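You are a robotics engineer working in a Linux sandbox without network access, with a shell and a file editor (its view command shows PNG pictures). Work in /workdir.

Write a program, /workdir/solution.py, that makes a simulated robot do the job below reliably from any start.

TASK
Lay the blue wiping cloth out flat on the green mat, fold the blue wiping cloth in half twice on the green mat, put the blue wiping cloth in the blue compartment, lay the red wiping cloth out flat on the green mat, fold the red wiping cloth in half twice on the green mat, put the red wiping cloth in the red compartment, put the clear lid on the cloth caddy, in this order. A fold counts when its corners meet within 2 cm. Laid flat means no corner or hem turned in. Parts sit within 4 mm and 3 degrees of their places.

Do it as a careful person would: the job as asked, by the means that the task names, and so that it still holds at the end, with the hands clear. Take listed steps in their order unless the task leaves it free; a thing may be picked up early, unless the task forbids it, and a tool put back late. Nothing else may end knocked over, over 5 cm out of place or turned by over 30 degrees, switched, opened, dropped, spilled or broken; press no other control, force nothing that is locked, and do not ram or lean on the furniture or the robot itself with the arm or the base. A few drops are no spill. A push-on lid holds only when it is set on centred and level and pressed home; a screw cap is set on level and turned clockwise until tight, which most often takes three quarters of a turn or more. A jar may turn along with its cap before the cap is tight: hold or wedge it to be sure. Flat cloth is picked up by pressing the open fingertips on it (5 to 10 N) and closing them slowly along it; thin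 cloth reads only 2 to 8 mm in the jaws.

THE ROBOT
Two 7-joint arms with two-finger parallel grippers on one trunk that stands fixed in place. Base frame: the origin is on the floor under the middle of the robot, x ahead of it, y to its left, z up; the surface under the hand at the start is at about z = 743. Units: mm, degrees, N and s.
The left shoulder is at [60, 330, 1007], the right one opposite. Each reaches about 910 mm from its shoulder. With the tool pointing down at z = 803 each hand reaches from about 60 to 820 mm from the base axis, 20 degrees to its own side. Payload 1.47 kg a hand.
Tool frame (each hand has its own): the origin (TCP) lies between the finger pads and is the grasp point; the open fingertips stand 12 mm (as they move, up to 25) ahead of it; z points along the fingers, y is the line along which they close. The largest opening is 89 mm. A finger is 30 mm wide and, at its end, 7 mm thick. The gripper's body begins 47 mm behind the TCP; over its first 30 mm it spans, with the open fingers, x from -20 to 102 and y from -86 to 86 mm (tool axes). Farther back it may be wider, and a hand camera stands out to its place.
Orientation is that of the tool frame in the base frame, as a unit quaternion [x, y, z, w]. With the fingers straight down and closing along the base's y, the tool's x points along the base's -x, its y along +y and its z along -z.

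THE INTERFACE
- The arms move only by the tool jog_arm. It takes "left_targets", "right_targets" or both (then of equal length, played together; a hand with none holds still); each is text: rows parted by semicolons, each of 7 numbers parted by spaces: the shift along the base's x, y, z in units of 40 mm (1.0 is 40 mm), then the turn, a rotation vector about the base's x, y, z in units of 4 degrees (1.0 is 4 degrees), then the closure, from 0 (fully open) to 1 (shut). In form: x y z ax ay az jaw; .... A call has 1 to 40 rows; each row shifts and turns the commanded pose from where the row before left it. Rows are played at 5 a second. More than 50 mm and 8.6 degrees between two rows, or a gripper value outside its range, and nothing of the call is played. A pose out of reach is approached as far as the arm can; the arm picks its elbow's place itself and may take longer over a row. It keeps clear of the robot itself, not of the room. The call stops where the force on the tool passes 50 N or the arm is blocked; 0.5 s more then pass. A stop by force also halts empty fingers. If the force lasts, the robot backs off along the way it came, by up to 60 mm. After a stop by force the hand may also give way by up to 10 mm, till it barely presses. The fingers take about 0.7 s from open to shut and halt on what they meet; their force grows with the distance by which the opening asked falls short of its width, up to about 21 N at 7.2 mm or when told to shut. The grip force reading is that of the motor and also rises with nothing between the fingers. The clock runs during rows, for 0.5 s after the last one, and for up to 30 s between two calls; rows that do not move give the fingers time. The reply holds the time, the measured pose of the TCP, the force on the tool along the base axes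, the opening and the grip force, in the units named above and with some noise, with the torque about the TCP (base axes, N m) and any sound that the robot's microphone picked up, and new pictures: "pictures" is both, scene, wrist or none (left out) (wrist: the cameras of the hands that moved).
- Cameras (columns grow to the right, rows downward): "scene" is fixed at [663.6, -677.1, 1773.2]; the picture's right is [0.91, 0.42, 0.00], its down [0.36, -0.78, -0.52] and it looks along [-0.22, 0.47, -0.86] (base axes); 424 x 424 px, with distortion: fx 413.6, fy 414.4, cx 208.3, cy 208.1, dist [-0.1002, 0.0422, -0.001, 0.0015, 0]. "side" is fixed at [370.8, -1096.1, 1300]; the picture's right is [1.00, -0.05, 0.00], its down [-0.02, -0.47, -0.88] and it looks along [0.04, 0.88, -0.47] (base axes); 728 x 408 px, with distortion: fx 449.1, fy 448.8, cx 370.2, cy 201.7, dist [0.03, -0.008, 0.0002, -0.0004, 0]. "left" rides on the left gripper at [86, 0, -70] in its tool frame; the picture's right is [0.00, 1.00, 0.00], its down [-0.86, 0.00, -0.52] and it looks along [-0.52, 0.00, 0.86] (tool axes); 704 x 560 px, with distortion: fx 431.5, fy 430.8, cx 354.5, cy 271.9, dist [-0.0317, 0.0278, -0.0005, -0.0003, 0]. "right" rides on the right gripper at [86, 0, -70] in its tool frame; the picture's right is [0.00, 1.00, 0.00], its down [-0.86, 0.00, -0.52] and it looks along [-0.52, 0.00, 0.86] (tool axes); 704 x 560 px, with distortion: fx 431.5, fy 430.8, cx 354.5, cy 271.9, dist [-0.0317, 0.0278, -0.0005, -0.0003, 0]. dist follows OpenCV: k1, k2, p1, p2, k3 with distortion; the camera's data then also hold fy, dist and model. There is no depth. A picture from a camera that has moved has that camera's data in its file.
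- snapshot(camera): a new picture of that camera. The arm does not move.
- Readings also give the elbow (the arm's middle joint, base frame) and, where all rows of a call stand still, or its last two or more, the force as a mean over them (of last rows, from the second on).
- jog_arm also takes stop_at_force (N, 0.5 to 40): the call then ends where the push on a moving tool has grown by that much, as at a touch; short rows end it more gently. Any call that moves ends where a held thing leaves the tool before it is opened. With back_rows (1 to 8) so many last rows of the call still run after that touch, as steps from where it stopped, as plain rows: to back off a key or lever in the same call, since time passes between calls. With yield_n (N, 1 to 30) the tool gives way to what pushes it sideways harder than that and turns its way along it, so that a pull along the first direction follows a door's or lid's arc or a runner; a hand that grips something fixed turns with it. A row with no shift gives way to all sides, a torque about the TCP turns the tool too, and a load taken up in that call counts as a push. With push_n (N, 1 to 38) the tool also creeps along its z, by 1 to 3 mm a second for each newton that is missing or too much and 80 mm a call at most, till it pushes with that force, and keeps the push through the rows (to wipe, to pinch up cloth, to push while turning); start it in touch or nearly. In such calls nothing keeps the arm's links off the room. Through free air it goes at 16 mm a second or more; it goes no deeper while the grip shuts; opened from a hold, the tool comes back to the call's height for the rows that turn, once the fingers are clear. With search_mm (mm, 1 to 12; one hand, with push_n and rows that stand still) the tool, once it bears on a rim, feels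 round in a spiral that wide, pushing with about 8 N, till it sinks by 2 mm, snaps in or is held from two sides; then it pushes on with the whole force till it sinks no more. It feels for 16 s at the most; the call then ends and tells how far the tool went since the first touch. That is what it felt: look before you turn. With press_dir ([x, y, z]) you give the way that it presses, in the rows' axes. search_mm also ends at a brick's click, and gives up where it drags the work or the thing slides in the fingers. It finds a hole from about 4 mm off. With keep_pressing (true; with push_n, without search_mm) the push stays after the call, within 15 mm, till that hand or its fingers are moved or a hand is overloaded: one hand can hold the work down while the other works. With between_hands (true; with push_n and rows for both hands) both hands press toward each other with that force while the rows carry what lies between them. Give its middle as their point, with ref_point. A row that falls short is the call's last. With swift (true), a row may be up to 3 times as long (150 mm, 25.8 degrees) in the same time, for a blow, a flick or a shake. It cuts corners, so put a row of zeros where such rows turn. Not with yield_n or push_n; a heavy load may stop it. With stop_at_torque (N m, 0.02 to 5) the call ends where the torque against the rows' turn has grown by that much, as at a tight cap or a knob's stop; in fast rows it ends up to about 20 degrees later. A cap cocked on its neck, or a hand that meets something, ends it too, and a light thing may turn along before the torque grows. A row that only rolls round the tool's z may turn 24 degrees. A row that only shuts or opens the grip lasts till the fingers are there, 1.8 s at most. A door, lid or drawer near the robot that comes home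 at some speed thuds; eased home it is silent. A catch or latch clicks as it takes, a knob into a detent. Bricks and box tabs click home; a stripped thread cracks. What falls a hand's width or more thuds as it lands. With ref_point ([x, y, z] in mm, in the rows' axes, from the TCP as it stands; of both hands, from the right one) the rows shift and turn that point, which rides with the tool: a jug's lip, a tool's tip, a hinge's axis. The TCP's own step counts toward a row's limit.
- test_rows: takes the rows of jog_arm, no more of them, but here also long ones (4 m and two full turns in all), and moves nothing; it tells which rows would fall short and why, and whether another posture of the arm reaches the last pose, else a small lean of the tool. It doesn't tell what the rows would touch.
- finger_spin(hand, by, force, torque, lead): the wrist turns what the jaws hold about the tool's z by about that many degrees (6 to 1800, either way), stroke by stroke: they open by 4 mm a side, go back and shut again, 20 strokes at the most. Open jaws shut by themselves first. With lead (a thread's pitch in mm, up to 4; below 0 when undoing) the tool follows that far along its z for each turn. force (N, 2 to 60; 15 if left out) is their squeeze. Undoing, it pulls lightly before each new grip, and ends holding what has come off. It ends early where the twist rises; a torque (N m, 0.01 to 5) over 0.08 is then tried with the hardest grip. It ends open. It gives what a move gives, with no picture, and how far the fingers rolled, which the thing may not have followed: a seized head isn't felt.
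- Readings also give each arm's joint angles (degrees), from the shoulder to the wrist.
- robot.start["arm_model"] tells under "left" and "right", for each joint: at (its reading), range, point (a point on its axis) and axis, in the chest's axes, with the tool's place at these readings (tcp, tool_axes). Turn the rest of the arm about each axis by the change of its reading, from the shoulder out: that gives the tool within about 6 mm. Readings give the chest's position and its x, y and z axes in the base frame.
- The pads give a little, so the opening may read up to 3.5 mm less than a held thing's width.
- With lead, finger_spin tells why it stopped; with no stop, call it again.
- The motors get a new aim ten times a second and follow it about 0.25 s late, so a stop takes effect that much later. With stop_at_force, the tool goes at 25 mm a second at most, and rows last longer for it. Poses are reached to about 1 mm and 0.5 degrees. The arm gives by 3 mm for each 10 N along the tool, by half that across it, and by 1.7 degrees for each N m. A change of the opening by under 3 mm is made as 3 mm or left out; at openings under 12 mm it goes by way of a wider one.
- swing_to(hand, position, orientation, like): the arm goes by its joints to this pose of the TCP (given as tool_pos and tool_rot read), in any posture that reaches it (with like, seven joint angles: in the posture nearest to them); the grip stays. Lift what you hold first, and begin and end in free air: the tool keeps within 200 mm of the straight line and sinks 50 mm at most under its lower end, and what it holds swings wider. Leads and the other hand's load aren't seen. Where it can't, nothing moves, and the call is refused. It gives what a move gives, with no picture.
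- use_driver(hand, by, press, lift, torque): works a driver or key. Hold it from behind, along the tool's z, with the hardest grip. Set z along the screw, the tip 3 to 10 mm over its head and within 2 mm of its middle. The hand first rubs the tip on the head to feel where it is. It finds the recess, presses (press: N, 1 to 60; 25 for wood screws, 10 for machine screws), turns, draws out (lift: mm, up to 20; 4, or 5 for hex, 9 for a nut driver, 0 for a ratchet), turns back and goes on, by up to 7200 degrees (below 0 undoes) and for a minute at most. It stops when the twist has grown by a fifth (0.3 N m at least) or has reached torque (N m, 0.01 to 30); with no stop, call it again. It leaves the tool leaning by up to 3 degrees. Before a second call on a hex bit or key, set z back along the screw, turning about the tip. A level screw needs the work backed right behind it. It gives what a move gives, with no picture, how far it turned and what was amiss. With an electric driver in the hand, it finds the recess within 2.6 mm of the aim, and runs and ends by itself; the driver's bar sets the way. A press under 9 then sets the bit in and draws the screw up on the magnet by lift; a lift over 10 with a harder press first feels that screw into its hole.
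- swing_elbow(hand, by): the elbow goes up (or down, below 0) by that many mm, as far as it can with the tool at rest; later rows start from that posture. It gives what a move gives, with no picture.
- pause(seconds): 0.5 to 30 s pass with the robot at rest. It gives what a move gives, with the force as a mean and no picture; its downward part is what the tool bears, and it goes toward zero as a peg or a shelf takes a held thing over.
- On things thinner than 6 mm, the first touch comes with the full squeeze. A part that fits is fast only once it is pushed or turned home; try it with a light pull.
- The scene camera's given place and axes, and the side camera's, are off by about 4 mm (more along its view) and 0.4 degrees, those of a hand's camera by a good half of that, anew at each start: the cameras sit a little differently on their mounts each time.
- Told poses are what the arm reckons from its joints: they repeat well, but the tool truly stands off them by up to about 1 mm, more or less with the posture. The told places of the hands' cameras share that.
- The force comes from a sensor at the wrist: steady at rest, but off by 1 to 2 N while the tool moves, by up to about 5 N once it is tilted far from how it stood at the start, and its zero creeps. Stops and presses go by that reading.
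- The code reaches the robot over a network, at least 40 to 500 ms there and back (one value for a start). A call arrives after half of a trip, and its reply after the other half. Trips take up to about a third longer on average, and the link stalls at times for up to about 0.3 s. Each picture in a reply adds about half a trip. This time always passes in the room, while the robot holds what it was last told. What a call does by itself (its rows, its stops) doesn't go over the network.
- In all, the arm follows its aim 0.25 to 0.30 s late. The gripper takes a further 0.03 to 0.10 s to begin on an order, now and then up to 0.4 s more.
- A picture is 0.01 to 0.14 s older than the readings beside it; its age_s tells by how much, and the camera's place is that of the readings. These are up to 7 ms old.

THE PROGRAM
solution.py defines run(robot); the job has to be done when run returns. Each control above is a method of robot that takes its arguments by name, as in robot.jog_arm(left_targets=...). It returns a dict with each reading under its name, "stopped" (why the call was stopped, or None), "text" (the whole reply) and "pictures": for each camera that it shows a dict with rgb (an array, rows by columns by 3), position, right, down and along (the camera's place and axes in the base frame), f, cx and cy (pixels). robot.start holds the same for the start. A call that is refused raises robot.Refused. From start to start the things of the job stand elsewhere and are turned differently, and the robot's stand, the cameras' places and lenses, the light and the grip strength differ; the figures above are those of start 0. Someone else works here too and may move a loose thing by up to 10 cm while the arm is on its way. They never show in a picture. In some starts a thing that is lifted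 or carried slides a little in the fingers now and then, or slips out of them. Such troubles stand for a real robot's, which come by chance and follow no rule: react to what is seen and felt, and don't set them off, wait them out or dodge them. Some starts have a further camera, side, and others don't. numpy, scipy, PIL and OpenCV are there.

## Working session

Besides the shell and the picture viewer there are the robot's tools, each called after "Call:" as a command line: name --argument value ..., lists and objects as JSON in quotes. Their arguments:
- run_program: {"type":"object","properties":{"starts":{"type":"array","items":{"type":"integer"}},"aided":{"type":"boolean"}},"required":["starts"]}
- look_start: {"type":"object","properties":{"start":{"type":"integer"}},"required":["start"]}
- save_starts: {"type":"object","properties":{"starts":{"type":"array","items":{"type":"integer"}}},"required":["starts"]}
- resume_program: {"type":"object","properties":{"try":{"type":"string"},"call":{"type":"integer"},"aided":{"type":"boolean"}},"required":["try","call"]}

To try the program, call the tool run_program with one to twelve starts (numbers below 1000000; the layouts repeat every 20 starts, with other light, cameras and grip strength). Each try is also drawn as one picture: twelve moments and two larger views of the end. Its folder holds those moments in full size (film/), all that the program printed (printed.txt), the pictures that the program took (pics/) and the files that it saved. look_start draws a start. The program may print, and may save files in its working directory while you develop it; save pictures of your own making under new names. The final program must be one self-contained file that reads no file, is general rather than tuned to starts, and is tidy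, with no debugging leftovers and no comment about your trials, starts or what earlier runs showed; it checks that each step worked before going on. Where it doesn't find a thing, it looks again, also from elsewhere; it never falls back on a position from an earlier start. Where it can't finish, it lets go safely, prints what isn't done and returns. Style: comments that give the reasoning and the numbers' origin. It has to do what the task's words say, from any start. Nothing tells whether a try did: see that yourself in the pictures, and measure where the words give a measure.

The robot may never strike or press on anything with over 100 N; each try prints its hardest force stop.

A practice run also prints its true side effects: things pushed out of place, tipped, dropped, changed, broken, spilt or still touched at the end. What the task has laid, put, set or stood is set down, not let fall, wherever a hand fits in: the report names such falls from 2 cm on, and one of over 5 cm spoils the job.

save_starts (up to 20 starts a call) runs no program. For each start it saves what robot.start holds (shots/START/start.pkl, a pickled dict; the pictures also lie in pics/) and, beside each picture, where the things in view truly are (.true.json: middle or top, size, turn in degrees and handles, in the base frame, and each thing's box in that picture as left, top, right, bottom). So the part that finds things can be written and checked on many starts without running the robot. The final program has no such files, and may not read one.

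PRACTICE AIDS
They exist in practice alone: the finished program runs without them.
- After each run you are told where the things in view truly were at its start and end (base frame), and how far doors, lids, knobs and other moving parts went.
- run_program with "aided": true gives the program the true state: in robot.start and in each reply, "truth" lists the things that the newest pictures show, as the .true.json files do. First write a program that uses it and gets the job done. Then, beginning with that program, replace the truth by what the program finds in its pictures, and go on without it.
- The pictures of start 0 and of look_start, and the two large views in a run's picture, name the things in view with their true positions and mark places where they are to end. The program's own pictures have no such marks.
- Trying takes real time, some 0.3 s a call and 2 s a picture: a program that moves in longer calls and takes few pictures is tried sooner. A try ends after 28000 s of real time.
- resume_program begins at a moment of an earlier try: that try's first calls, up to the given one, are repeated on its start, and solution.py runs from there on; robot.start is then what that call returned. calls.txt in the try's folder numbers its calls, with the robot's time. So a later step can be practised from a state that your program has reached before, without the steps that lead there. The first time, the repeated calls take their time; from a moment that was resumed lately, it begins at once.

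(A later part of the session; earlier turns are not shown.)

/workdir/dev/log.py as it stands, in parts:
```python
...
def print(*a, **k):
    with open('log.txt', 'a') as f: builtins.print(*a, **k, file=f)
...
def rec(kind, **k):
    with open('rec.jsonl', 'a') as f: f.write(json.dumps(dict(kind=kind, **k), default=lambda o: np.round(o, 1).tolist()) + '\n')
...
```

Call:
run_program --starts '[60,61,62,63,64,65,66,67,68,69,70,71]' --aided true

```text
start 60: the program ran to its end; ended at 540 s after 232 calls; force stops 0; side effects: wiper red is still touched; picture: runs/074_start60/film.png
truly, at the start (base frame, mm): blue wiping cloth middle [359.0, 297.0, 758.0], its own corners [[318.0, 390.0, 741.0], [330.0, 300.0, 741.0], [330.0, 194.0, 744.0], [427.0, 345.0, 742.0]], 29% lying open; green mat top [439.0, 45.0, 743.0], turned -90.0 degrees; blue compartment top [343.0, -260.0, 744.0], turned -90.0 degrees; red wiping cloth middle [624.0, 358.0, 760.0], its own corners [[542.0, 401.0, 756.0], [606.0, 356.0, 743.0], [594.0, 309.0, 741.0], [680.0, 435.0, 741.0]], 25% lying open; red compartment top [524.0, -260.0, 744.0], turned -90.0 degrees; clear lid middle [522.0, -513.0, 758.0], turned -87.0 degrees; cloth caddy middle [434.0, -260.0, 765.0], turned -90.0 degrees
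truly, at the end (base frame, mm): blue wiping cloth middle [340.0, -278.0, 751.0], its own corners [[268.0, -234.0, 747.0], [264.0, -214.0, 754.0], [264.0, -231.0, 749.0], [277.0, -231.0, 745.0]], 24% lying open; green mat top [439.0, 45.0, 743.0], turned -90.0 degrees; blue compartment top [343.0, -260.0, 744.0], turned -90.0 degrees; red wiping cloth middle [432.0, 37.0, 749.0], its own corners [[362.0, -105.0, 752.0], [344.0, 151.0, 744.0], [572.0, 161.0, 751.0], [498.0, -56.0, 747.0]], 63% lying open; red compartment top [524.0, -260.0, 744.0], turned -90.0 degrees; clear lid middle [522.0, -513.0, 758.0], turned -87.0 degrees; cloth caddy middle [434.0, -260.0, 765.0], turned -90.0 degrees

start 61: the program ran to its end; ended at 569 s after 218 calls; force stops 1, the hardest at 50 N; side effects: wiper blue is still touched; picture: runs/074_start61/film.png
truly, at the start (base frame, mm): blue wiping cloth middle [406.0, 331.0, 759.0], its own corners [[426.0, 430.0, 741.0], [394.0, 341.0, 741.0], [334.0, 267.0, 741.0], [490.0, 344.0, 743.0]], 27% lying open; green mat top [489.0, 45.0, 743.0], turned -90.0 degrees; blue compartment top [393.0, -260.0, 744.0], turned -90.0 degrees; red wiping cloth middle [675.0, 355.0, 761.0], its own corners [[596.0, 407.0, 753.0], [653.0, 348.0, 742.0], [639.0, 307.0, 741.0], [724.0, 436.0, 741.0]], 23% lying open; red compartment top [574.0, -260.0, 744.0], turned -90.0 degrees; clear lid middle [556.0, -461.0, 758.0], turned -90.0 degrees; cloth caddy middle [484.0, -260.0, 765.0], turned -90.0 degrees
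truly, at the end (base frame, mm): blue wiping cloth middle [535.0, 19.0, 752.0], its own corners [[564.0, -137.0, 756.0], [442.0, 22.0, 744.0], [514.0, 185.0, 744.0], [452.0, -5.0, 748.0]], 29% lying open; green mat top [489.0, 45.0, 743.0], turned -90.0 degrees; blue compartment top [393.0, -260.0, 744.0], turned -90.0 degrees; red wiping cloth middle [675.0, 355.0, 761.0], its own corners [[596.0, 407.0, 753.0], [653.0, 348.0, 742.0], [639.0, 307.0, 741.0], [724.0, 436.0, 741.0]], 23% lying open; red compartment top [574.0, -260.0, 744.0], turned -90.0 degrees; clear lid middle [556.0, -461.0, 758.0], turned -90.0 degrees; cloth caddy middle [484.0, -260.0, 765.0], turned -90.0 degrees

start 62: the program ran to its end; ended at 762 s after 279 calls; force stops 0; side effects: wiper blue is still touched; picture: runs/074_start62/film.png
truly, at the start (base frame, mm): blue wiping cloth middle [317.0, 279.0, 758.0], its own corners [[282.0, 380.0, 743.0], [291.0, 293.0, 741.0], [276.0, 185.0, 744.0], [418.0, 328.0, 742.0]], 30% lying open; green mat top [439.0, 45.0, 743.0], turned -90.0 degrees; blue compartment top [344.0, -260.0, 744.0], turned -90.0 degrees; red wiping cloth middle [605.0, 362.0, 760.0], its own corners [[525.0, 429.0, 749.0], [582.0, 366.0, 741.0], [585.0, 322.0, 747.0], [673.0, 443.0, 741.0]], 28% lying open; red compartment top [525.0, -260.0, 744.0], turned -90.0 degrees; clear lid middle [533.0, -491.0, 758.0], turned -95.0 degrees; cloth caddy middle [434.0, -260.0, 765.0], turned -90.0 degrees
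truly, at the end (base frame, mm): blue wiping cloth middle [448.0, 40.0, 746.0], its own corners [[340.0, -94.0, 744.0], [554.0, -60.0, 746.0], [580.0, 174.0, 748.0], [341.0, 179.0, 744.0]], 88% lying open; green mat top [439.0, 45.0, 743.0], turned -90.0 degrees; red wiping cloth middle [605.0, 362.0, 760.0], its own corners [[525.0, 429.0, 749.0], [582.0, 366.0, 741.0], [585.0, 322.0, 747.0], [673.0, 443.0, 741.0]], 28% lying open; red compartment top [525.0, -260.0, 744.0], turned -90.0 degrees; clear lid middle [533.0, -491.0, 758.0], turned -95.0 degrees; cloth caddy middle [434.0, -260.0, 765.0], turned -90.0 degrees

start 63: the program ran to its end; ended at 592 s after 253 calls; force stops 0; side effects: none; picture: runs/074_start63/film.png
truly, at the start (base frame, mm): blue wiping cloth middle [280.0, 179.0, 758.0], its own corners [[286.0, 290.0, 741.0], [258.0, 182.0, 741.0], [214.0, 115.0, 741.0], [388.0, 184.0, 743.0]], 30% lying open; green mat top [439.0, -55.0, 743.0], turned -90.0 degrees; blue compartment top [343.0, -360.0, 744.0], turned -90.0 degrees; red wiping cloth middle [579.0, 225.0, 759.0], its own corners [[477.0, 246.0, 757.0], [551.0, 223.0, 741.0], [566.0, 167.0, 746.0], [604.0, 341.0, 741.0]], 32% lying open; red compartment top [524.0, -360.0, 744.0], turned -90.0 degrees; clear lid middle [418.0, -594.0, 758.0], turned -91.0 degrees; cloth caddy middle [434.0, -360.0, 765.0], turned -90.0 degrees
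truly, at the end (base frame, mm): blue wiping cloth middle [345.0, -369.0, 752.0], its own corners [[272.0, -329.0, 750.0], [294.0, -314.0, 750.0], [274.0, -317.0, 758.0], [275.0, -321.0, 745.0]], 24% lying open; green mat top [439.0, -55.0, 743.0], turned -90.0 degrees; blue compartment top [343.0, -360.0, 744.0], turned -90.0 degrees; red wiping cloth middle [519.0, -366.0, 750.0], its own corners [[456.0, -315.0, 746.0], [457.0, -289.0, 745.0], [449.0, -303.0, 749.0], [458.0, -311.0, 745.0]], 27% lying open; red compartment top [524.0, -360.0, 744.0], turned -90.0 degrees; clear lid middle [435.0, -360.0, 801.0], turned -90.0 degrees; cloth caddy middle [434.0, -360.0, 765.0], turned -90.0 degrees

start 64: the program ran to its end; ended at 533 s after 228 calls; force stops 0; side effects: wiper red is still touched; picture: runs/074_start64/film.png
truly, at the start (base frame, mm): blue wiping cloth middle [440.0, 383.0, 759.0], its own corners [[444.0, 487.0, 741.0], [427.0, 390.0, 741.0], [369.0, 328.0, 743.0], [533.0, 374.0, 741.0]], 27% lying open; green mat top [539.0, 145.0, 743.0], turned -90.0 degrees; blue compartment top [443.0, -160.0, 744.0], turned -90.0 degrees; red wiping cloth middle [751.0, 495.0, 757.0], its own corners [[664.0, 463.0, 755.0], [734.0, 455.0, 741.0], [844.0, 410.0, 741.0], [742.0, 634.0, 741.0]], 35% lying open; red compartment top [624.0, -160.0, 744.0], turned -90.0 degrees; clear lid middle [584.0, -417.0, 758.0], turned -86.0 degrees; cloth caddy middle [534.0, -160.0, 765.0], turned -90.0 degrees
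truly, at the end (base frame, mm): blue wiping cloth middle [446.0, -171.0, 751.0], its own corners [[387.0, -113.0, 769.0], [390.0, -93.0, 759.0], [377.0, -119.0, 748.0], [381.0, -118.0, 745.0]], 26% lying open; green mat top [539.0, 145.0, 743.0], turned -90.0 degrees; blue compartment top [443.0, -160.0, 744.0], turned -90.0 degrees; red wiping cloth middle [457.0, 301.0, 753.0], its own corners [[413.0, 396.0, 746.0], [395.0, 315.0, 745.0], [488.0, 178.0, 744.0], [452.0, 226.0, 745.0]], 25% lying open; red compartment top [624.0, -160.0, 744.0], turned -90.0 degrees; clear lid middle [584.0, -417.0, 758.0], turned -86.0 degrees; cloth caddy middle [534.0, -160.0, 765.0], turned -90.0 degrees

start 65: the program ran to its end; ended at 575 s after 240 calls; force stops 0; side effects: none; picture: runs/074_start65/film.png
truly, at the start (base frame, mm): blue wiping cloth middle [346.0, 195.0, 759.0], its own corners [[327.0, 291.0, 742.0], [310.0, 200.0, 741.0], [291.0, 136.0, 754.0], [440.0, 225.0, 741.0]], 27% lying open; green mat top [439.0, -55.0, 743.0], turned -90.0 degrees; blue compartment top [343.0, -360.0, 744.0], turned -90.0 degrees; red wiping cloth middle [567.0, 252.0, 757.0], its own corners [[482.0, 272.0, 756.0], [549.0, 259.0, 741.0], [542.0, 180.0, 754.0], [548.0, 350.0, 741.0]], 28% lying open; red compartment top [524.0, -360.0, 744.0], turned -90.0 degrees; clear lid middle [407.0, -617.0, 758.0], turned -91.0 degrees; cloth caddy middle [434.0, -360.0, 765.0], turned -90.0 degrees
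truly, at the end (base frame, mm): blue wiping cloth middle [345.0, -366.0, 750.0], its own corners [[295.0, -285.0, 756.0], [272.0, -319.0, 747.0], [270.0, -301.0, 745.0], [291.0, -314.0, 757.0]], 27% lying open; green mat top [439.0, -55.0, 743.0], turned -90.0 degrees; blue compartment top [343.0, -360.0, 744.0], turned -90.0 degrees; red wiping cloth middle [532.0, -335.0, 753.0], its own corners [[508.0, -307.0, 783.0], [468.0, -272.0, 759.0], [451.0, -313.0, 757.0], [516.0, -306.0, 765.0]], 28% lying open; clear lid middle [432.0, -359.0, 801.0], turned -90.0 degrees; cloth caddy middle [434.0, -360.0, 765.0], turned -90.0 degrees

start 66: the program ran to its end; ended at 584 s after 244 calls; force stops 0; side effects: none; picture: runs/074_start66/film.png
truly, at the start (base frame, mm): blue wiping cloth middle [380.0, 222.0, 761.0], its own corners [[375.0, 323.0, 742.0], [357.0, 235.0, 741.0], [310.0, 164.0, 744.0], [489.0, 216.0, 741.0]], 28% lying open; green mat top [489.0, -5.0, 743.0], turned -90.0 degrees; blue compartment top [393.0, -310.0, 744.0], turned -90.0 degrees; red wiping cloth middle [665.0, 290.0, 759.0], its own corners [[588.0, 335.0, 760.0], [605.0, 293.0, 741.0], [630.0, 219.0, 745.0], [706.0, 367.0, 741.0]], 24% lying open; red compartment top [574.0, -310.0, 744.0], turned -90.0 degrees; clear lid middle [481.0, -561.0, 758.0], turned -88.0 degrees; cloth caddy middle [484.0, -310.0, 765.0], turned -90.0 degrees
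truly, at the end (base frame, mm): blue wiping cloth middle [393.0, -311.0, 751.0], its own corners [[316.0, -247.0, 745.0], [334.0, -242.0, 745.0], [337.0, -267.0, 762.0], [332.0, -245.0, 761.0]], 26% lying open; green mat top [489.0, -5.0, 743.0], turned -90.0 degrees; blue compartment top [393.0, -310.0, 744.0], turned -90.0 degrees; red wiping cloth middle [572.0, -319.0, 750.0], its own corners [[501.0, -266.0, 746.0], [509.0, -245.0, 745.0], [509.0, -254.0, 754.0], [504.0, -261.0, 745.0]], 25% lying open; red compartment top [574.0, -310.0, 744.0], turned -90.0 degrees; clear lid middle [485.0, -311.0, 801.0], turned -90.0 degrees; cloth caddy middle [484.0, -310.0, 765.0], turned -90.0 degrees

start 67: the program ran to its end; ended at 622 s after 260 calls; force stops 0; side effects: none; picture: runs/074_start67/film.png
truly, at the start (base frame, mm): blue wiping cloth middle [336.0, 349.0, 760.0], its own corners [[332.0, 459.0, 741.0], [321.0, 357.0, 741.0], [281.0, 287.0, 741.0], [446.0, 354.0, 743.0]], 29% lying open; green mat top [439.0, 45.0, 743.0], turned -90.0 degrees; blue compartment top [343.0, -260.0, 744.0], turned -90.0 degrees; red wiping cloth middle [640.0, 343.0, 760.0], its own corners [[547.0, 361.0, 747.0], [606.0, 327.0, 741.0], [631.0, 277.0, 756.0], [641.0, 456.0, 741.0]], 26% lying open; red compartment top [524.0, -260.0, 744.0], turned -90.0 degrees; clear lid middle [463.0, -496.0, 758.0], turned -100.0 degrees; cloth caddy middle [434.0, -260.0, 765.0], turned -90.0 degrees
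truly, at the end (base frame, mm): blue wiping cloth middle [344.0, -266.0, 752.0], its own corners [[279.0, -195.0, 759.0], [276.0, -210.0, 758.0], [301.0, -189.0, 745.0], [300.0, -195.0, 749.0]], 25% lying open; green mat top [439.0, 45.0, 743.0], turned -90.0 degrees; blue compartment top [343.0, -260.0, 744.0], turned -90.0 degrees; red wiping cloth middle [521.0, -270.0, 751.0], its own corners [[448.0, -211.0, 753.0], [465.0, -209.0, 745.0], [461.0, -211.0, 746.0], [453.0, -205.0, 760.0]], 26% lying open; red compartment top [524.0, -260.0, 744.0], turned -90.0 degrees; clear lid middle [433.0, -259.0, 801.0], turned -90.0 degrees; cloth caddy middle [434.0, -260.0, 765.0], turned -90.0 degrees

start 68: the program ran to its end; ended at 526 s after 215 calls; force stops 0; side effects: none; picture: runs/074_start68/film.png
truly, at the start (base frame, mm): blue wiping cloth middle [274.0, 417.0, 759.0], its own corners [[286.0, 525.0, 741.0], [253.0, 416.0, 741.0], [205.0, 345.0, 741.0], [368.0, 432.0, 745.0]], 29% lying open; green mat top [439.0, 95.0, 743.0], turned -90.0 degrees; blue compartment top [344.0, -210.0, 744.0], turned -90.0 degrees; red wiping cloth middle [597.0, 418.0, 758.0], its own corners [[507.0, 458.0, 748.0], [578.0, 415.0, 741.0], [561.0, 361.0, 757.0], [634.0, 527.0, 741.0]], 28% lying open; red compartment top [525.0, -210.0, 744.0], turned -90.0 degrees; clear lid middle [416.0, -436.0, 758.0], turned -85.0 degrees; cloth caddy middle [434.0, -210.0, 765.0], turned -90.0 degrees
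truly, at the end (base frame, mm): blue wiping cloth middle [345.0, -230.0, 753.0], its own corners [[271.0, -176.0, 749.0], [288.0, -187.0, 745.0], [280.0, -172.0, 745.0], [272.0, -162.0, 752.0]], 25% lying open; green mat top [439.0, 95.0, 743.0], turned -90.0 degrees; blue compartment top [344.0, -210.0, 744.0], turned -90.0 degrees; red wiping cloth middle [521.0, -218.0, 754.0], its own corners [[455.0, -159.0, 750.0], [462.0, -146.0, 754.0], [459.0, -169.0, 745.0], [483.0, -138.0, 745.0]], 23% lying open; red compartment top [525.0, -210.0, 744.0], turned -90.0 degrees; clear lid middle [435.0, -210.0, 801.0], turned -90.0 degrees; cloth caddy middle [434.0, -210.0, 765.0], turned -90.0 degrees

start 69: the program ran to its end; ended at 587 s after 227 calls; force stops 0; side effects: none; picture: runs/074_start69/film.png
truly, at the start (base frame, mm): blue wiping cloth middle [399.0, 304.0, 759.0], its own corners [[400.0, 412.0, 741.0], [376.0, 311.0, 741.0], [351.0, 237.0, 741.0], [498.0, 325.0, 744.0]], 27% lying open; green mat top [489.0, -5.0, 743.0], turned -90.0 degrees; blue compartment top [393.0, -310.0, 744.0], turned -90.0 degrees; red wiping cloth middle [669.0, 304.0, 760.0], its own corners [[585.0, 366.0, 759.0], [635.0, 308.0, 741.0], [641.0, 241.0, 754.0], [706.0, 395.0, 741.0]], 28% lying open; red compartment top [574.0, -310.0, 744.0], turned -90.0 degrees; clear lid middle [491.0, -554.0, 758.0], turned -83.0 degrees; cloth caddy middle [484.0, -310.0, 765.0], turned -90.0 degrees
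truly, at the end (base frame, mm): blue wiping cloth middle [466.0, 2.0, 746.0], its own corners [[601.0, -137.0, 745.0], [334.0, -128.0, 744.0], [339.0, 144.0, 745.0], [598.0, 131.0, 747.0]], 95% lying open; green mat top [489.0, -5.0, 743.0], turned -90.0 degrees; blue compartment top [393.0, -310.0, 744.0], turned -90.0 degrees; red wiping cloth middle [669.0, 304.0, 760.0], its own corners [[585.0, 366.0, 759.0], [635.0, 308.0, 741.0], [641.0, 241.0, 754.0], [706.0, 395.0, 741.0]], 28% lying open; red compartment top [574.0, -310.0, 744.0], turned -90.0 degrees; clear lid middle [491.0, -554.0, 758.0], turned -83.0 degrees; cloth caddy middle [484.0, -310.0, 765.0], turned -90.0 degrees

start 70: the program ran to its end; ended at 610 s after 237 calls; force stops 0; side effects: wiper red is still touched; picture: runs/074_start70/film.png
truly, at the start (base frame, mm): blue wiping cloth middle [311.0, 320.0, 757.0], its own corners [[320.0, 428.0, 741.0], [300.0, 332.0, 741.0], [241.0, 261.0, 759.0], [418.0, 326.0, 743.0]], 30% lying open; green mat top [439.0, 45.0, 743.0], turned -90.0 degrees; blue compartment top [343.0, -260.0, 744.0], turned -90.0 degrees; red wiping cloth middle [644.0, 337.0, 759.0], its own corners [[559.0, 356.0, 755.0], [622.0, 344.0, 741.0], [608.0, 284.0, 764.0], [675.0, 451.0, 741.0]], 29% lying open; red compartment top [524.0, -260.0, 744.0], turned -90.0 degrees; clear lid middle [430.0, -496.0, 758.0], turned -82.0 degrees; cloth caddy middle [434.0, -260.0, 765.0], turned -90.0 degrees
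truly, at the end (base frame, mm): blue wiping cloth middle [344.0, -266.0, 753.0], its own corners [[277.0, -209.0, 750.0], [292.0, -207.0, 765.0], [280.0, -212.0, 762.0], [281.0, -207.0, 745.0]], 22% lying open; green mat top [439.0, 45.0, 743.0], turned -90.0 degrees; blue compartment top [343.0, -260.0, 744.0], turned -90.0 degrees; red wiping cloth middle [447.0, 38.0, 746.0], its own corners [[557.0, -96.0, 744.0], [555.0, 176.0, 744.0], [319.0, 168.0, 744.0], [325.0, -101.0, 744.0]], 87% lying open; red compartment top [524.0, -260.0, 744.0], turned -90.0 degrees; clear lid middle [430.0, -496.0, 758.0], turned -82.0 degrees; cloth caddy middle [434.0, -260.0, 765.0], turned -90.0 degrees

start 71: the program ran to its end; ended at 583 s after 246 calls; force stops 1, the hardest at 50 N; side effects: wiper blue is still touched; picture: runs/074_start71/film.png
truly, at the start (base frame, mm): blue wiping cloth middle [379.0, 371.0, 758.0], its own corners [[341.0, 481.0, 747.0], [337.0, 370.0, 741.0], [363.0, 247.0, 741.0], [463.0, 410.0, 743.0]], 30% lying open; green mat top [439.0, 45.0, 743.0], turned -90.0 degrees; blue compartment top [343.0, -260.0, 744.0], turned -90.0 degrees; red wiping cloth middle [605.0, 366.0, 761.0], its own corners [[526.0, 390.0, 753.0], [572.0, 359.0, 741.0], [576.0, 305.0, 756.0], [637.0, 462.0, 741.0]], 24% lying open; red compartment top [524.0, -260.0, 744.0], turned -90.0 degrees; clear lid middle [423.0, -494.0, 758.0], turned -99.0 degrees; cloth caddy middle [434.0, -260.0, 765.0], turned -90.0 degrees
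truly, at the end (base frame, mm): blue wiping cloth middle [368.0, 244.0, 753.0], its own corners [[274.0, 227.0, 744.0], [459.0, 115.0, 775.0], [288.0, 265.0, 741.0], [353.0, 340.0, 753.0]], 40% lying open; green mat top [439.0, 45.0, 743.0], turned -90.0 degrees; blue compartment top [343.0, -260.0, 744.0], turned -90.0 degrees; red wiping cloth middle [605.0, 366.0, 761.0], its own corners [[526.0, 390.0, 753.0], [572.0, 359.0, 741.0], [576.0, 305.0, 756.0], [637.0, 462.0, 741.0]], 24% lying open; red compartment top [524.0, -260.0, 744.0], turned -90.0 degrees; clear lid middle [423.0, -494.0, 758.0], turned -99.0 degrees; cloth caddy middle [434.0, -260.0, 765.0], turned -90.0 degrees
```

```bash
cd /workdir; for s in runs/074_start*; do echo "== $s $(grep -h '^mat ' $s/log.txt | cut -c1-22) $(tail -1 $s/log.txt)"; grep -h "^R \|Trouble:\|FellShort:\|Lost:\|Error\|gap \|>> take_back\|>> close\|DONE" $s/log.txt | sed 's/<run_path>.//; s/R unfurl  /U/; s/R hem  way/H/; s/ -> />/' | awk '{ if ($1 ~ /^U/ || $1=="H") printf "%s; ", $0; else print $0 }' | cut -c1-330; done
```

```text
== runs/074_start60 mat [439.3  44.4] {'ri real 3318 sim 540
U0.29>0.32; U0.32>0.78; H -1 0.78>0.98 cut 6 flat; R f1  [[7, -2, -2], [10, -5, -1]]
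R f2 over=10 rows=5 22 [[5, -5, -4], [-1, -5, -2], [2, -1, 0], [-6, 11, 6]]
     gap 10
     gap 3
R stow sdeep=56 True 23 [[9, -4, -4], [0, -6, -2], [-4, -4, 0], [-4, 14, 5]]
Trouble: the left hand holds no cloth
U0.36>0.46; U0.46>0.28; 
== runs/074_start61 mat [487.7  44.8] {'ri real 3303 sim 569
U0.27>0.86; H 1 0.86>0.97 cut 5 ; H -1 0.97>0.98 cut 5 ; H 1 0.98>0.93 cut 7 ; H -1 0.93>0.96 cut 4 flat; R f1  [[12, 5, -1], [11, 6, -1]]
Trouble: stopped in row 5 (right hand): the force on the tool passed its limit at 50 N (the readings are from after the stop); the commanded pose is now the measured one
U0.47>0.37; U0.37>0.33; U0.33>0.33; U0.33>0.94; R f1  [[10, 10, -5], [4, 7, -1]]
R f2 over=10 rows=5 134 [[-15, 23, -7], [-24, 15, -3], [61, -72, 4], [-23, 33, 5]]
     gap inf
== runs/074_start62 mat [439.7  44.6] {'ri real 3308 sim 762
U0.3>0.86; H 1 0.86>0.97 cut 21 ; R smooth  cut0 21 way 0 0.97>0.97 cut 25 
H 1 0.97>0.99 cut 24 ; R smooth  cut0 24 way 0 0.99>0.98 cut 23 
H 1 0.98>0.98 cut 23 ; R smooth  cut0 23 way 0 0.98>0.98 cut 20 
H -1 0.98>0.99 cut 21 ; R smooth  cut0 21 way 0 0.99>0.98 cut 23 
H -1 0.98>0.98 cut 22 ; R smooth  cut0 22 way 0 0.98>0.98 cut 23 
H 1 0.98>0.97 cut 23 ; R smooth  cut0 23 way 0 0.97>0.97 cut 24 
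H 1 0.97>0.97 cut 23 ; R smooth  cut0 23 way 0 0.97>0.97 cut 20 
H -1 0.97>0.98 cut 21 ; R smooth  cut0 21 way 0 0.98>0.98 cut 21 
H -1 0.98>0.98 cut 22 ; R smooth  cut0 22 way 0 0.98>0.98 cut 22 
H 1 0.98>0.99 cut 22 ; R smooth  cut0 22 way 0 0.99>0.99 cut 22 
H 1 0.99>1.0 cut 22 ; R smooth  cut0 22 way 0 1.0>1.0 cut 19 
H -1 1.0>0.99 cut 20 ; R smooth  cut0 20 way 0 0.99>0.98 cut 20 
H -1 0.98>0.99 cut 22 ; R smooth  cut0 22 way 0 0.99>0.98 cut 22 
H 1 0.98>0.99 cut 22 ; R smooth  cut0 22 way 0 0.99>0.98 cut 21 
H 1 0.98>0.99 cut 22 ; R smooth  cut0 22 way 0 0.99>0.99 cut 21 
H -1 0.99>0.99 cut 21 ; R smooth  cut0 21 way 0 0.99>0.99 cut 21 
== runs/074_start63 mat [439.6 -54.9] {'ri real 3075 sim 592
U0.3>0.89; H 1 0.89>0.97 cut 16 ; R smooth  cut0 16 way 0 0.97>0.97 cut 12 flat
R f1  [[-2, 2, -6], [-13, -11, -2]]
FellShort: an arm fell short of its way
R f2 over=10 rows=5 26 [[-8, -4, -4], [0, 6, 0], [-6, -8, 2], [14, 6, 2]]
     gap 12
     gap 14
R stow sdeep=62 True 27 [[-4, -1, -6], [-7, -9, -1], [15, 6, -1], [-5, 3, 7]]
U0.32>0.82; H -1 0.82>0.93 cut 13 ; R smooth  cut0 13 way 0 0.93>0.93 cut 9 
H 1 0.93>0.92 cut 10 ; H -1 0.92>0.93 cut 9 ; H 1 0.93>0.96 cut 10 flat; R f1  [[-2, -5, -2], [-3, -19, -12]]
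FellShort: an arm fell short of its way
R f2 over=18 rows=2 24 [[4, -9, -1], [-4, 11, -1], [2, -12, -1], [-4, 10, 3]]
     gap 3
     gap 7
R stow sdeep=62 True 26 [[2, 16, -1], [3, -6, -1], [1, -10, 0], [-6, 2, 3]]
513s >> close_caddy 456,-315,3 457,-289,2 449,-303,6 458,-311,2 0.27
Trouble: stopped in row 5 (right hand): the held thing left the tool; the commanded pose is now the measured one
DONE
== runs/074_start64 mat [539.3 144.5] {'ri real 3321 sim 533
Trouble: the hands would touch each other
Trouble: the left hand holds no cloth
U0.32>0.31; U0.31>0.82; H 1 0.82>0.92 cut 11 ; H -1 0.92>0.97 cut 8 flat; R f1  [[1, -2, -2], [16, -4, -2]]
R f2 over=18 rows=2 32 [[-4, -10, -10], [-6, -8, -8], [0, 18, 4], [10, 0, 13]]
     gap 24
     gap 20
R stow sdeep=56 True 31 [[-3, -7, -10], [-7, -8, -7], [6, 18, 4], [3, -2, 14]]
== runs/074_start65 mat [440.  -56.5] {'ri real 2998 sim 575
U0.27>0.32; Trouble: the left hand holds no cloth
U0.33>0.78; H 1 0.78>0.96 cut 8 flat; R f1  [[2, 9, -1], [4, 2, -2]]
FellShort: an arm fell short of its way
R f2 over=18 rows=5 36 [[-2, -6, -4], [-1, -13, -2], [-1, 22, 4], [3, -4, 4]]
     gap 15
     gap 27
R stow sdeep=56 True 42 [[-12, 4, -6], [-10, -14, -4], [13, 20, 5], [9, -9, 6]]
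U0.28>0.25; U0.25>0.41; U0.41>0.87; H -1 0.87>0.97 cut 8 flat; R f1  [[12, -3, 0], [8, -2, -2]]
R f2 over=10 rows=5 22 [[10, 2, -7], [0, 4, -6], [-8, 0, 5], [-4, -7, 7]]
     gap 7
     gap 4
R stow sdeep=62 True 66 [[-35, -14, -9], [-18, 28, -7], [30, -6, -1], [22, -8, 17]]
495s >> close_caddy 508,-307,40 468,-272,16 451,-313,14 516,-306,22 0.28
DONE
== runs/074_start66 mat [490.1  -5. ] {'ri real 3215 sim 583
U0.28>0.3; U0.3>0.76; H 1 0.76>0.94 cut 10 ; H -1 0.94>0.97 cut 7 flat; R f1  [[10, -3, 0], [-9, 7, 0]]
R f2 over=18 rows=5 32 [[-13, -6, -8], [0, -4, -8], [1, 10, 6], [12, 0, 10]]
     gap 23
     gap 26
R stow sdeep=62 True 33 [[-14, 3, -8], [4, 8, -8], [2, 5, 8], [6, -17, 9]]
U0.24>0.85; H 1 0.85>0.95 cut 8 flat; R f1  [[1, 2, -1], [6, -6, 0]]
R f2 over=18 rows=2 31 [[0, 13, -2], [-6, -11, -2], [-6, -14, 0], [12, 11, 5]]
     gap 16
     gap 5
R stow sdeep=56 True 22 [[3, 12, -2], [-2, -4, -2], [-5, -10, -2], [3, 2, 6]]
532s >> close_caddy 501,-266,3 509,-245,2 509,-254,11 504,-261,2 0.25
DONE
== runs/074_start67 mat [441.1  44.2] {'ri real 3160 sim 622
U0.29>0.78; H -1 0.78>0.95 cut 6 ; H 1 0.95>0.97 cut 9 flat; R f1  [[2, 6, -7], [4, 4, -1]]
R f2 over=10 rows=2 22 [[6, 0, -6], [6, -6, -5], [-6, 10, 5], [-6, -4, 6]]
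     gap 21
     gap 22
R stow sdeep=62 True 35 [[12, 8, -8], [11, 2, -4], [-13, -12, 5], [-10, 2, 6]]
Trouble: the hands would touch each other
Trouble: the hands would touch each other
H -1 0.64>0.9 cut 12 ; H 1 0.9>0.97 cut 13 ; R smooth  cut0 13 way 0 0.97>0.97 cut 7 flat
R f1  [[2, -2, -7], [3, -6, -8]]
R f2 over=18 rows=5 19 [[4, -8, -5], [6, -4, -4], [-6, 6, 4], [-4, 6, 5]]
     gap 5
     gap 15
R stow sdeep=62 True 20 [[8, 0, -6], [4, -2, -5], [-9, -2, 2], [-4, 4, 9]]
548s >> close_caddy 448,-211,10 465,-209,2 461,-211,3 453,-205,17 0.26
DONE
== runs/074_start68 mat [439.1  95.3] {'ri real 2709 sim 526
U0.29>0.77; H -1 0.77>0.96 cut 4 flat; R f1  [[-10, 1, 0], [4, -1, -3]]
R f2 over=10 rows=2 23 [[9, -7, -3], [0, -7, -3], [-3, 4, 3], [-6, 9, 3]]
     gap 8
     gap 16
R stow sdeep=56 True 30 [[10, -13, -3], [2, 2, -3], [-8, -2, 1], [-6, 12, 4]]
U0.28>0.96; H 1 0.96>0.98 cut 6 flat; R f1  [[2, 2, -4], [-2, -1, -2]]
R f2 over=18 rows=5 25 [[2, -10, -4], [0, -11, -3], [-2, 8, 3], [0, 13, 3]]
     gap 5
     gap 20
R stow sdeep=62 True 39 [[-6, -16, -4], [18, 15, -4], [-10, -6, 2], [-3, 7, 6]]
474s >> close_caddy 455,-159,7 462,-146,11 459,-169,2 483,-138,2 0.23
DONE
== runs/074_start69 mat [489.4  -5.4] {'ri real 3305 sim 587
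FellShort: an arm fell short of its way
Trouble: the right hand holds no cloth
U0.35>0.81; H 1 0.81>0.95 cut 7 ; H -1 0.95>0.97 cut 6 flat; R f1  [[12, 7, 0], [11, 6, 0]]
FellShort: an arm fell short of its way
R f2 over=10 rows=2 123 [[-15, 18, -7], [-27, 8, -6], [-24, 27, -4], [67, -53, 18]]
     gap 68
U0.27>0.29; U0.29>0.88; H -1 0.88>0.93 cut 8 ; 
== runs/074_start70 mat [439.5  45.6] {'ri real 3308 sim 610
U0.3>0.81; H 1 0.81>0.98 cut 4 flat; R f1  [[1, -3, -5], [-1, 1, -1]]
R f2 over=10 rows=2 21 [[-3, -2, -9], [-5, 0, -7], [-1, 0, 7], [8, 1, 9]]
     gap 5
     gap 11
R stow sdeep=56 True 23 [[-2, 2, -10], [-6, 0, -6], [-2, -3, 6], [10, 2, 10]]
U0.29>0.69; H 1 0.69>0.94 cut 6 ; H -1 0.94>0.97 cut 7 flat; R f1  [[11, 15, -6], [-3, 14, 0]]
H -1 0.49>0.55 cut 30 ; U0.55>0.88; 
== runs/074_start71 mat [438.6  44.9] {'ri real 3313 sim 583
U0.3>0.85; H -1 0.85>0.98 cut 10 ; R smooth  cut0 10 way 0 0.98>0.98 cut 6 flat
R f1  [[4, -11, -1], [12, -4, -12]]
Trouble: stopped in row 5 (right hand): the force on the tool passed its limit at 50 N (the readings are from after the stop); the commanded pose is now the measured one
FellShort: an arm fell short of its way
Trouble: the hands would touch each other
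U0.43>0.37; U0.37>0.39; 
```

```bash
cd /workdir; cat > /tmp/f2c.py <<'E'
import json,glob,numpy as np,itertools,sys,re
i=lambda v:' '.join('%3.0f'%x for x in v)
for f in sorted(glob.glob('runs/%s*/rec.jsonl'%sys.argv[1])):
    last=None
    for l in open(f):
        r=json.loads(l)
        if r['kind']=='f2':
            b,a=np.array(r['before']['k']),np.array(r['after']['k'])
            o=np.argsort(-b[:,1]); L=sorted(o[:2],key=lambda i:a[i,2]); R=sorted(o[2:],key=lambda i:a[i,2])
            # true pairing: L1-L4 share a hem, L2-L3 too
            l1,l2=L; l4=[j for j in R if (j-l1)%2][0]; l3=[j for j in R if j!=l4][0]
            last=(l1,l2,l3,l4)
            def row(a):
                B=(a[l1]+a[l2])/2
                return '1-2 %s | 3-B %s | 4-B %s | 3D %3.0f 2D %3.0f'%(i(a[l1]-a[l2]),i(a[l3]-B),i(a[l4]-B),max(np.linalg.norm(p-q) for p in a for q in a),max(np.linalg.norm((p-q)[:2]) for p in a for q in a))
            print(f[9:-10],r['colour'][0],'%2d'%r['pic'],r['v'],' strip 1-2',i(b[l1]-b[l2]),' 4-3',i(b[l4]-b[l3]),' Bmv',i(((a-b)[l1]+(a-b)[l2])[:2]/2))
            print('      fold',row(a))
        if r['kind']=='stow' and r['after']['k']: print('      stow',row(np.array(r['after']['k'])),r.get('v'),'w',[t[3] for t in r['hang']['tips'].values()])
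E
python3 /tmp/f2c.py 074; cd runs; python3 - <<'E'
import json,glob
p=[];q=[]
for f in sorted(glob.glob('074*/rec.jsonl')):
    for l in open(f):
        r=json.loads(l)
        if r['kind']=='f2': p.append(f[:-9]+'k_%02d.pkl'%r['pic'])
        if r['kind']=='stow': q.append(f[:-9]+'k_%02d.pkl'%r['pic'])
open('/tmp/p.txt','w').write(' '.join(p)); open('/tmp/q.txt','w').write(' '.join(q))
E
PLAIN=1 R=95 python3 ../dev/show.py 5 340 $(cat /tmp/p.txt)
```

```text
start60 b 13 over=10 rows=5  strip 1-2   7  -2  -2  4-3  10  -5  -1  Bmv  -6   1
      fold 1-2   6   0  -2 | 3-B  -8  16  10 | 4-B   0   4   4 | 3D  22 2D  19
      stow 1-2   9   3  -2 | 3-B  -8  18   8 | 4-B  -8   2   3 | 3D  23 2D  21 sdeep=56 w [6.8]
start61 b 29 over=10 rows=5  strip 1-2  10  10  -5  4-3   4   7  -1  Bmv  -0  -4
      fold 1-2   9   8  -4 | 3-B  -4  14  10 | 4-B  80 -91   9 | 3D 134 2D 134
start63 b 14 over=10 rows=5  strip 1-2  -2   2  -6  4-3 -13 -11  -2  Bmv -20 -10
      fold 1-2  -2   3  -6 | 3-B  22  12   4 | 4-B   8  12   2 | 3D  26 2D  25
      stow 1-2   3   8  -5 | 3-B  20  11   2 | 4-B   0   8  10 | 3D  27 2D  27 sdeep=62 w [8.6]
start63 r 31 over=18 rows=2  strip 1-2   2   5   2  4-3   3  19  12  Bmv   4  -9
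      fold 1-2   2   3   0 | 3-B  -7  20   4 | 4-B  -7  22   0 | 3D  24 2D  24
      stow 1-2  -2  -4   1 | 3-B  -8  10   4 | 4-B   0  24  -0 | 3D  26 2D  26 sdeep=62 w [10.1]
start64 b 29 over=18 rows=2  strip 1-2   1  -2  -2  4-3  16  -4  -2  Bmv  -8  -2
      fold 1-2   2  -2  -2 | 3-B   6  27  13 | 4-B  16   9  22 | 3D  32 2D  28
      stow 1-2   4   1  -3 | 3-B  11  26  12 | 4-B   8   6  22 | 3D  31 2D  29 sdeep=56 w [6.2]
start65 b 16 over=18 rows=5  strip 1-2   2   9  -1  4-3   4   2  -2  Bmv  -2 -18
      fold 1-2  -1   7  -2 | 3-B   0  32   7 | 4-B   4   6   7 | 3D  36 2D  35
      stow 1-2  -2  18  -2 | 3-B  24  25  10 | 4-B  20  -4  11 | 3D  42 2D  41 sdeep=56 w [9.9]
start65 r 32 over=10 rows=5  strip 1-2  12  -3   0  4-3   8  -2  -2  Bmv   3   2
      fold 1-2  10  -2  -1 | 3-B -13  -3  12 | 4-B  -9 -10  14 | 3D  22 2D  18
      stow 1-2 -40  35 -24 | 3-B  28 -16  -6 | 4-B -37 -24 -14 | 3D  66 2D  65 sdeep=62 w [8.7]
start66 b 15 over=18 rows=5  strip 1-2 -10   3   0  4-3  -9   7   0  Bmv -22 -18
      fold 1-2 -13  -2   0 | 3-B  18   5  19 | 4-B   8  15  15 | 3D  32 2D  26
      stow 1-2 -18  -5   0 | 3-B  11 -22  17 | 4-B   7  -0  16 | 3D  33 2D  28 sdeep=62 w [9.9]
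start66 r 29 over=18 rows=2  strip 1-2   1   2  -1  4-3   6  -6   0  Bmv  -8 -12
      fold 1-2   0   3  -2 | 3-B   6  26  -1 | 4-B  18  24   6 | 3D  31 2D  31
      stow 1-2   3   5  -1 | 3-B   6  18  -0 | 4-B   6  10   8 | 3D  22 2D  22 sdeep=56 w [5.7]
start67 b 12 over=10 rows=2  strip 1-2   2   6  -7  4-3   4   4  -1  Bmv   0 -10
      fold 1-2   1   5  -1 | 3-B -12  14  10 | 4-B -12  -2  12 | 3D  22 2D  19
      stow 1-2   1   5  -4 | 3-B -22  -2  12 | 4-B -24 -18  11 | 3D  35 2D  32 sdeep=62 w [10.1]
start67 r 31 over=18 rows=5  strip 1-2   2  -2  -7  4-3   3  -6  -8  Bmv   6   0
      fold 1-2  -2  -3  -1 | 3-B -10  12   8 | 4-B  -8  12  10 | 3D  19 2D  17
      stow 1-2   4   2  -1 | 3-B -10   5  14 | 4-B -15  -1   8 | 3D  20 2D  17 sdeep=62 w [6.8]
start68 b 15 over=10 rows=2  strip 1-2 -10   1   0  4-3  -4   1   3  Bmv   0  -8
      fold 1-2  -9   0   0 | 3-B  -8  11   6 | 4-B -10  16   6 | 3D  23 2D  22
      stow 1-2  -8  15   0 | 3-B -14   4   4 | 4-B -12  18   7 | 3D  30 2D  30 sdeep=56 w [7.1]
start68 r 27 over=18 rows=5  strip 1-2   2   2  -4  4-3  -2  -1  -2  Bmv  -2  -6
      fold 1-2   1   1  -1 | 3-B  -2  24   6 | 4-B  -2  18   6 | 3D  25 2D  24
      stow 1-2  24  31   0 | 3-B  -9   8   9 | 4-B -16  -6   5 | 3D  39 2D  39 sdeep=62 w [4.1]
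start69 b 21 over=10 rows=2  strip 1-2  12   7   0  4-3  11   6   0  Bmv -11   4
      fold 1-2  12  10  -1 | 3-B  -3  14   2 | 4-B  88 -66  24 | 3D 123 2D 121
start70 b 12 over=10 rows=2  strip 1-2   1  -3  -5  4-3  -1   1  -1  Bmv  -2  10
      fold 1-2   2  -2  -2 | 3-B  12   2  17 | 4-B   3   1  15 | 3D  21 2D  13
      stow 1-2   4   2  -5 | 3-B  13   1  18 | 4-B   1  -4  14 | 3D  23 2D  15 sdeep=56 w [5.3]
```

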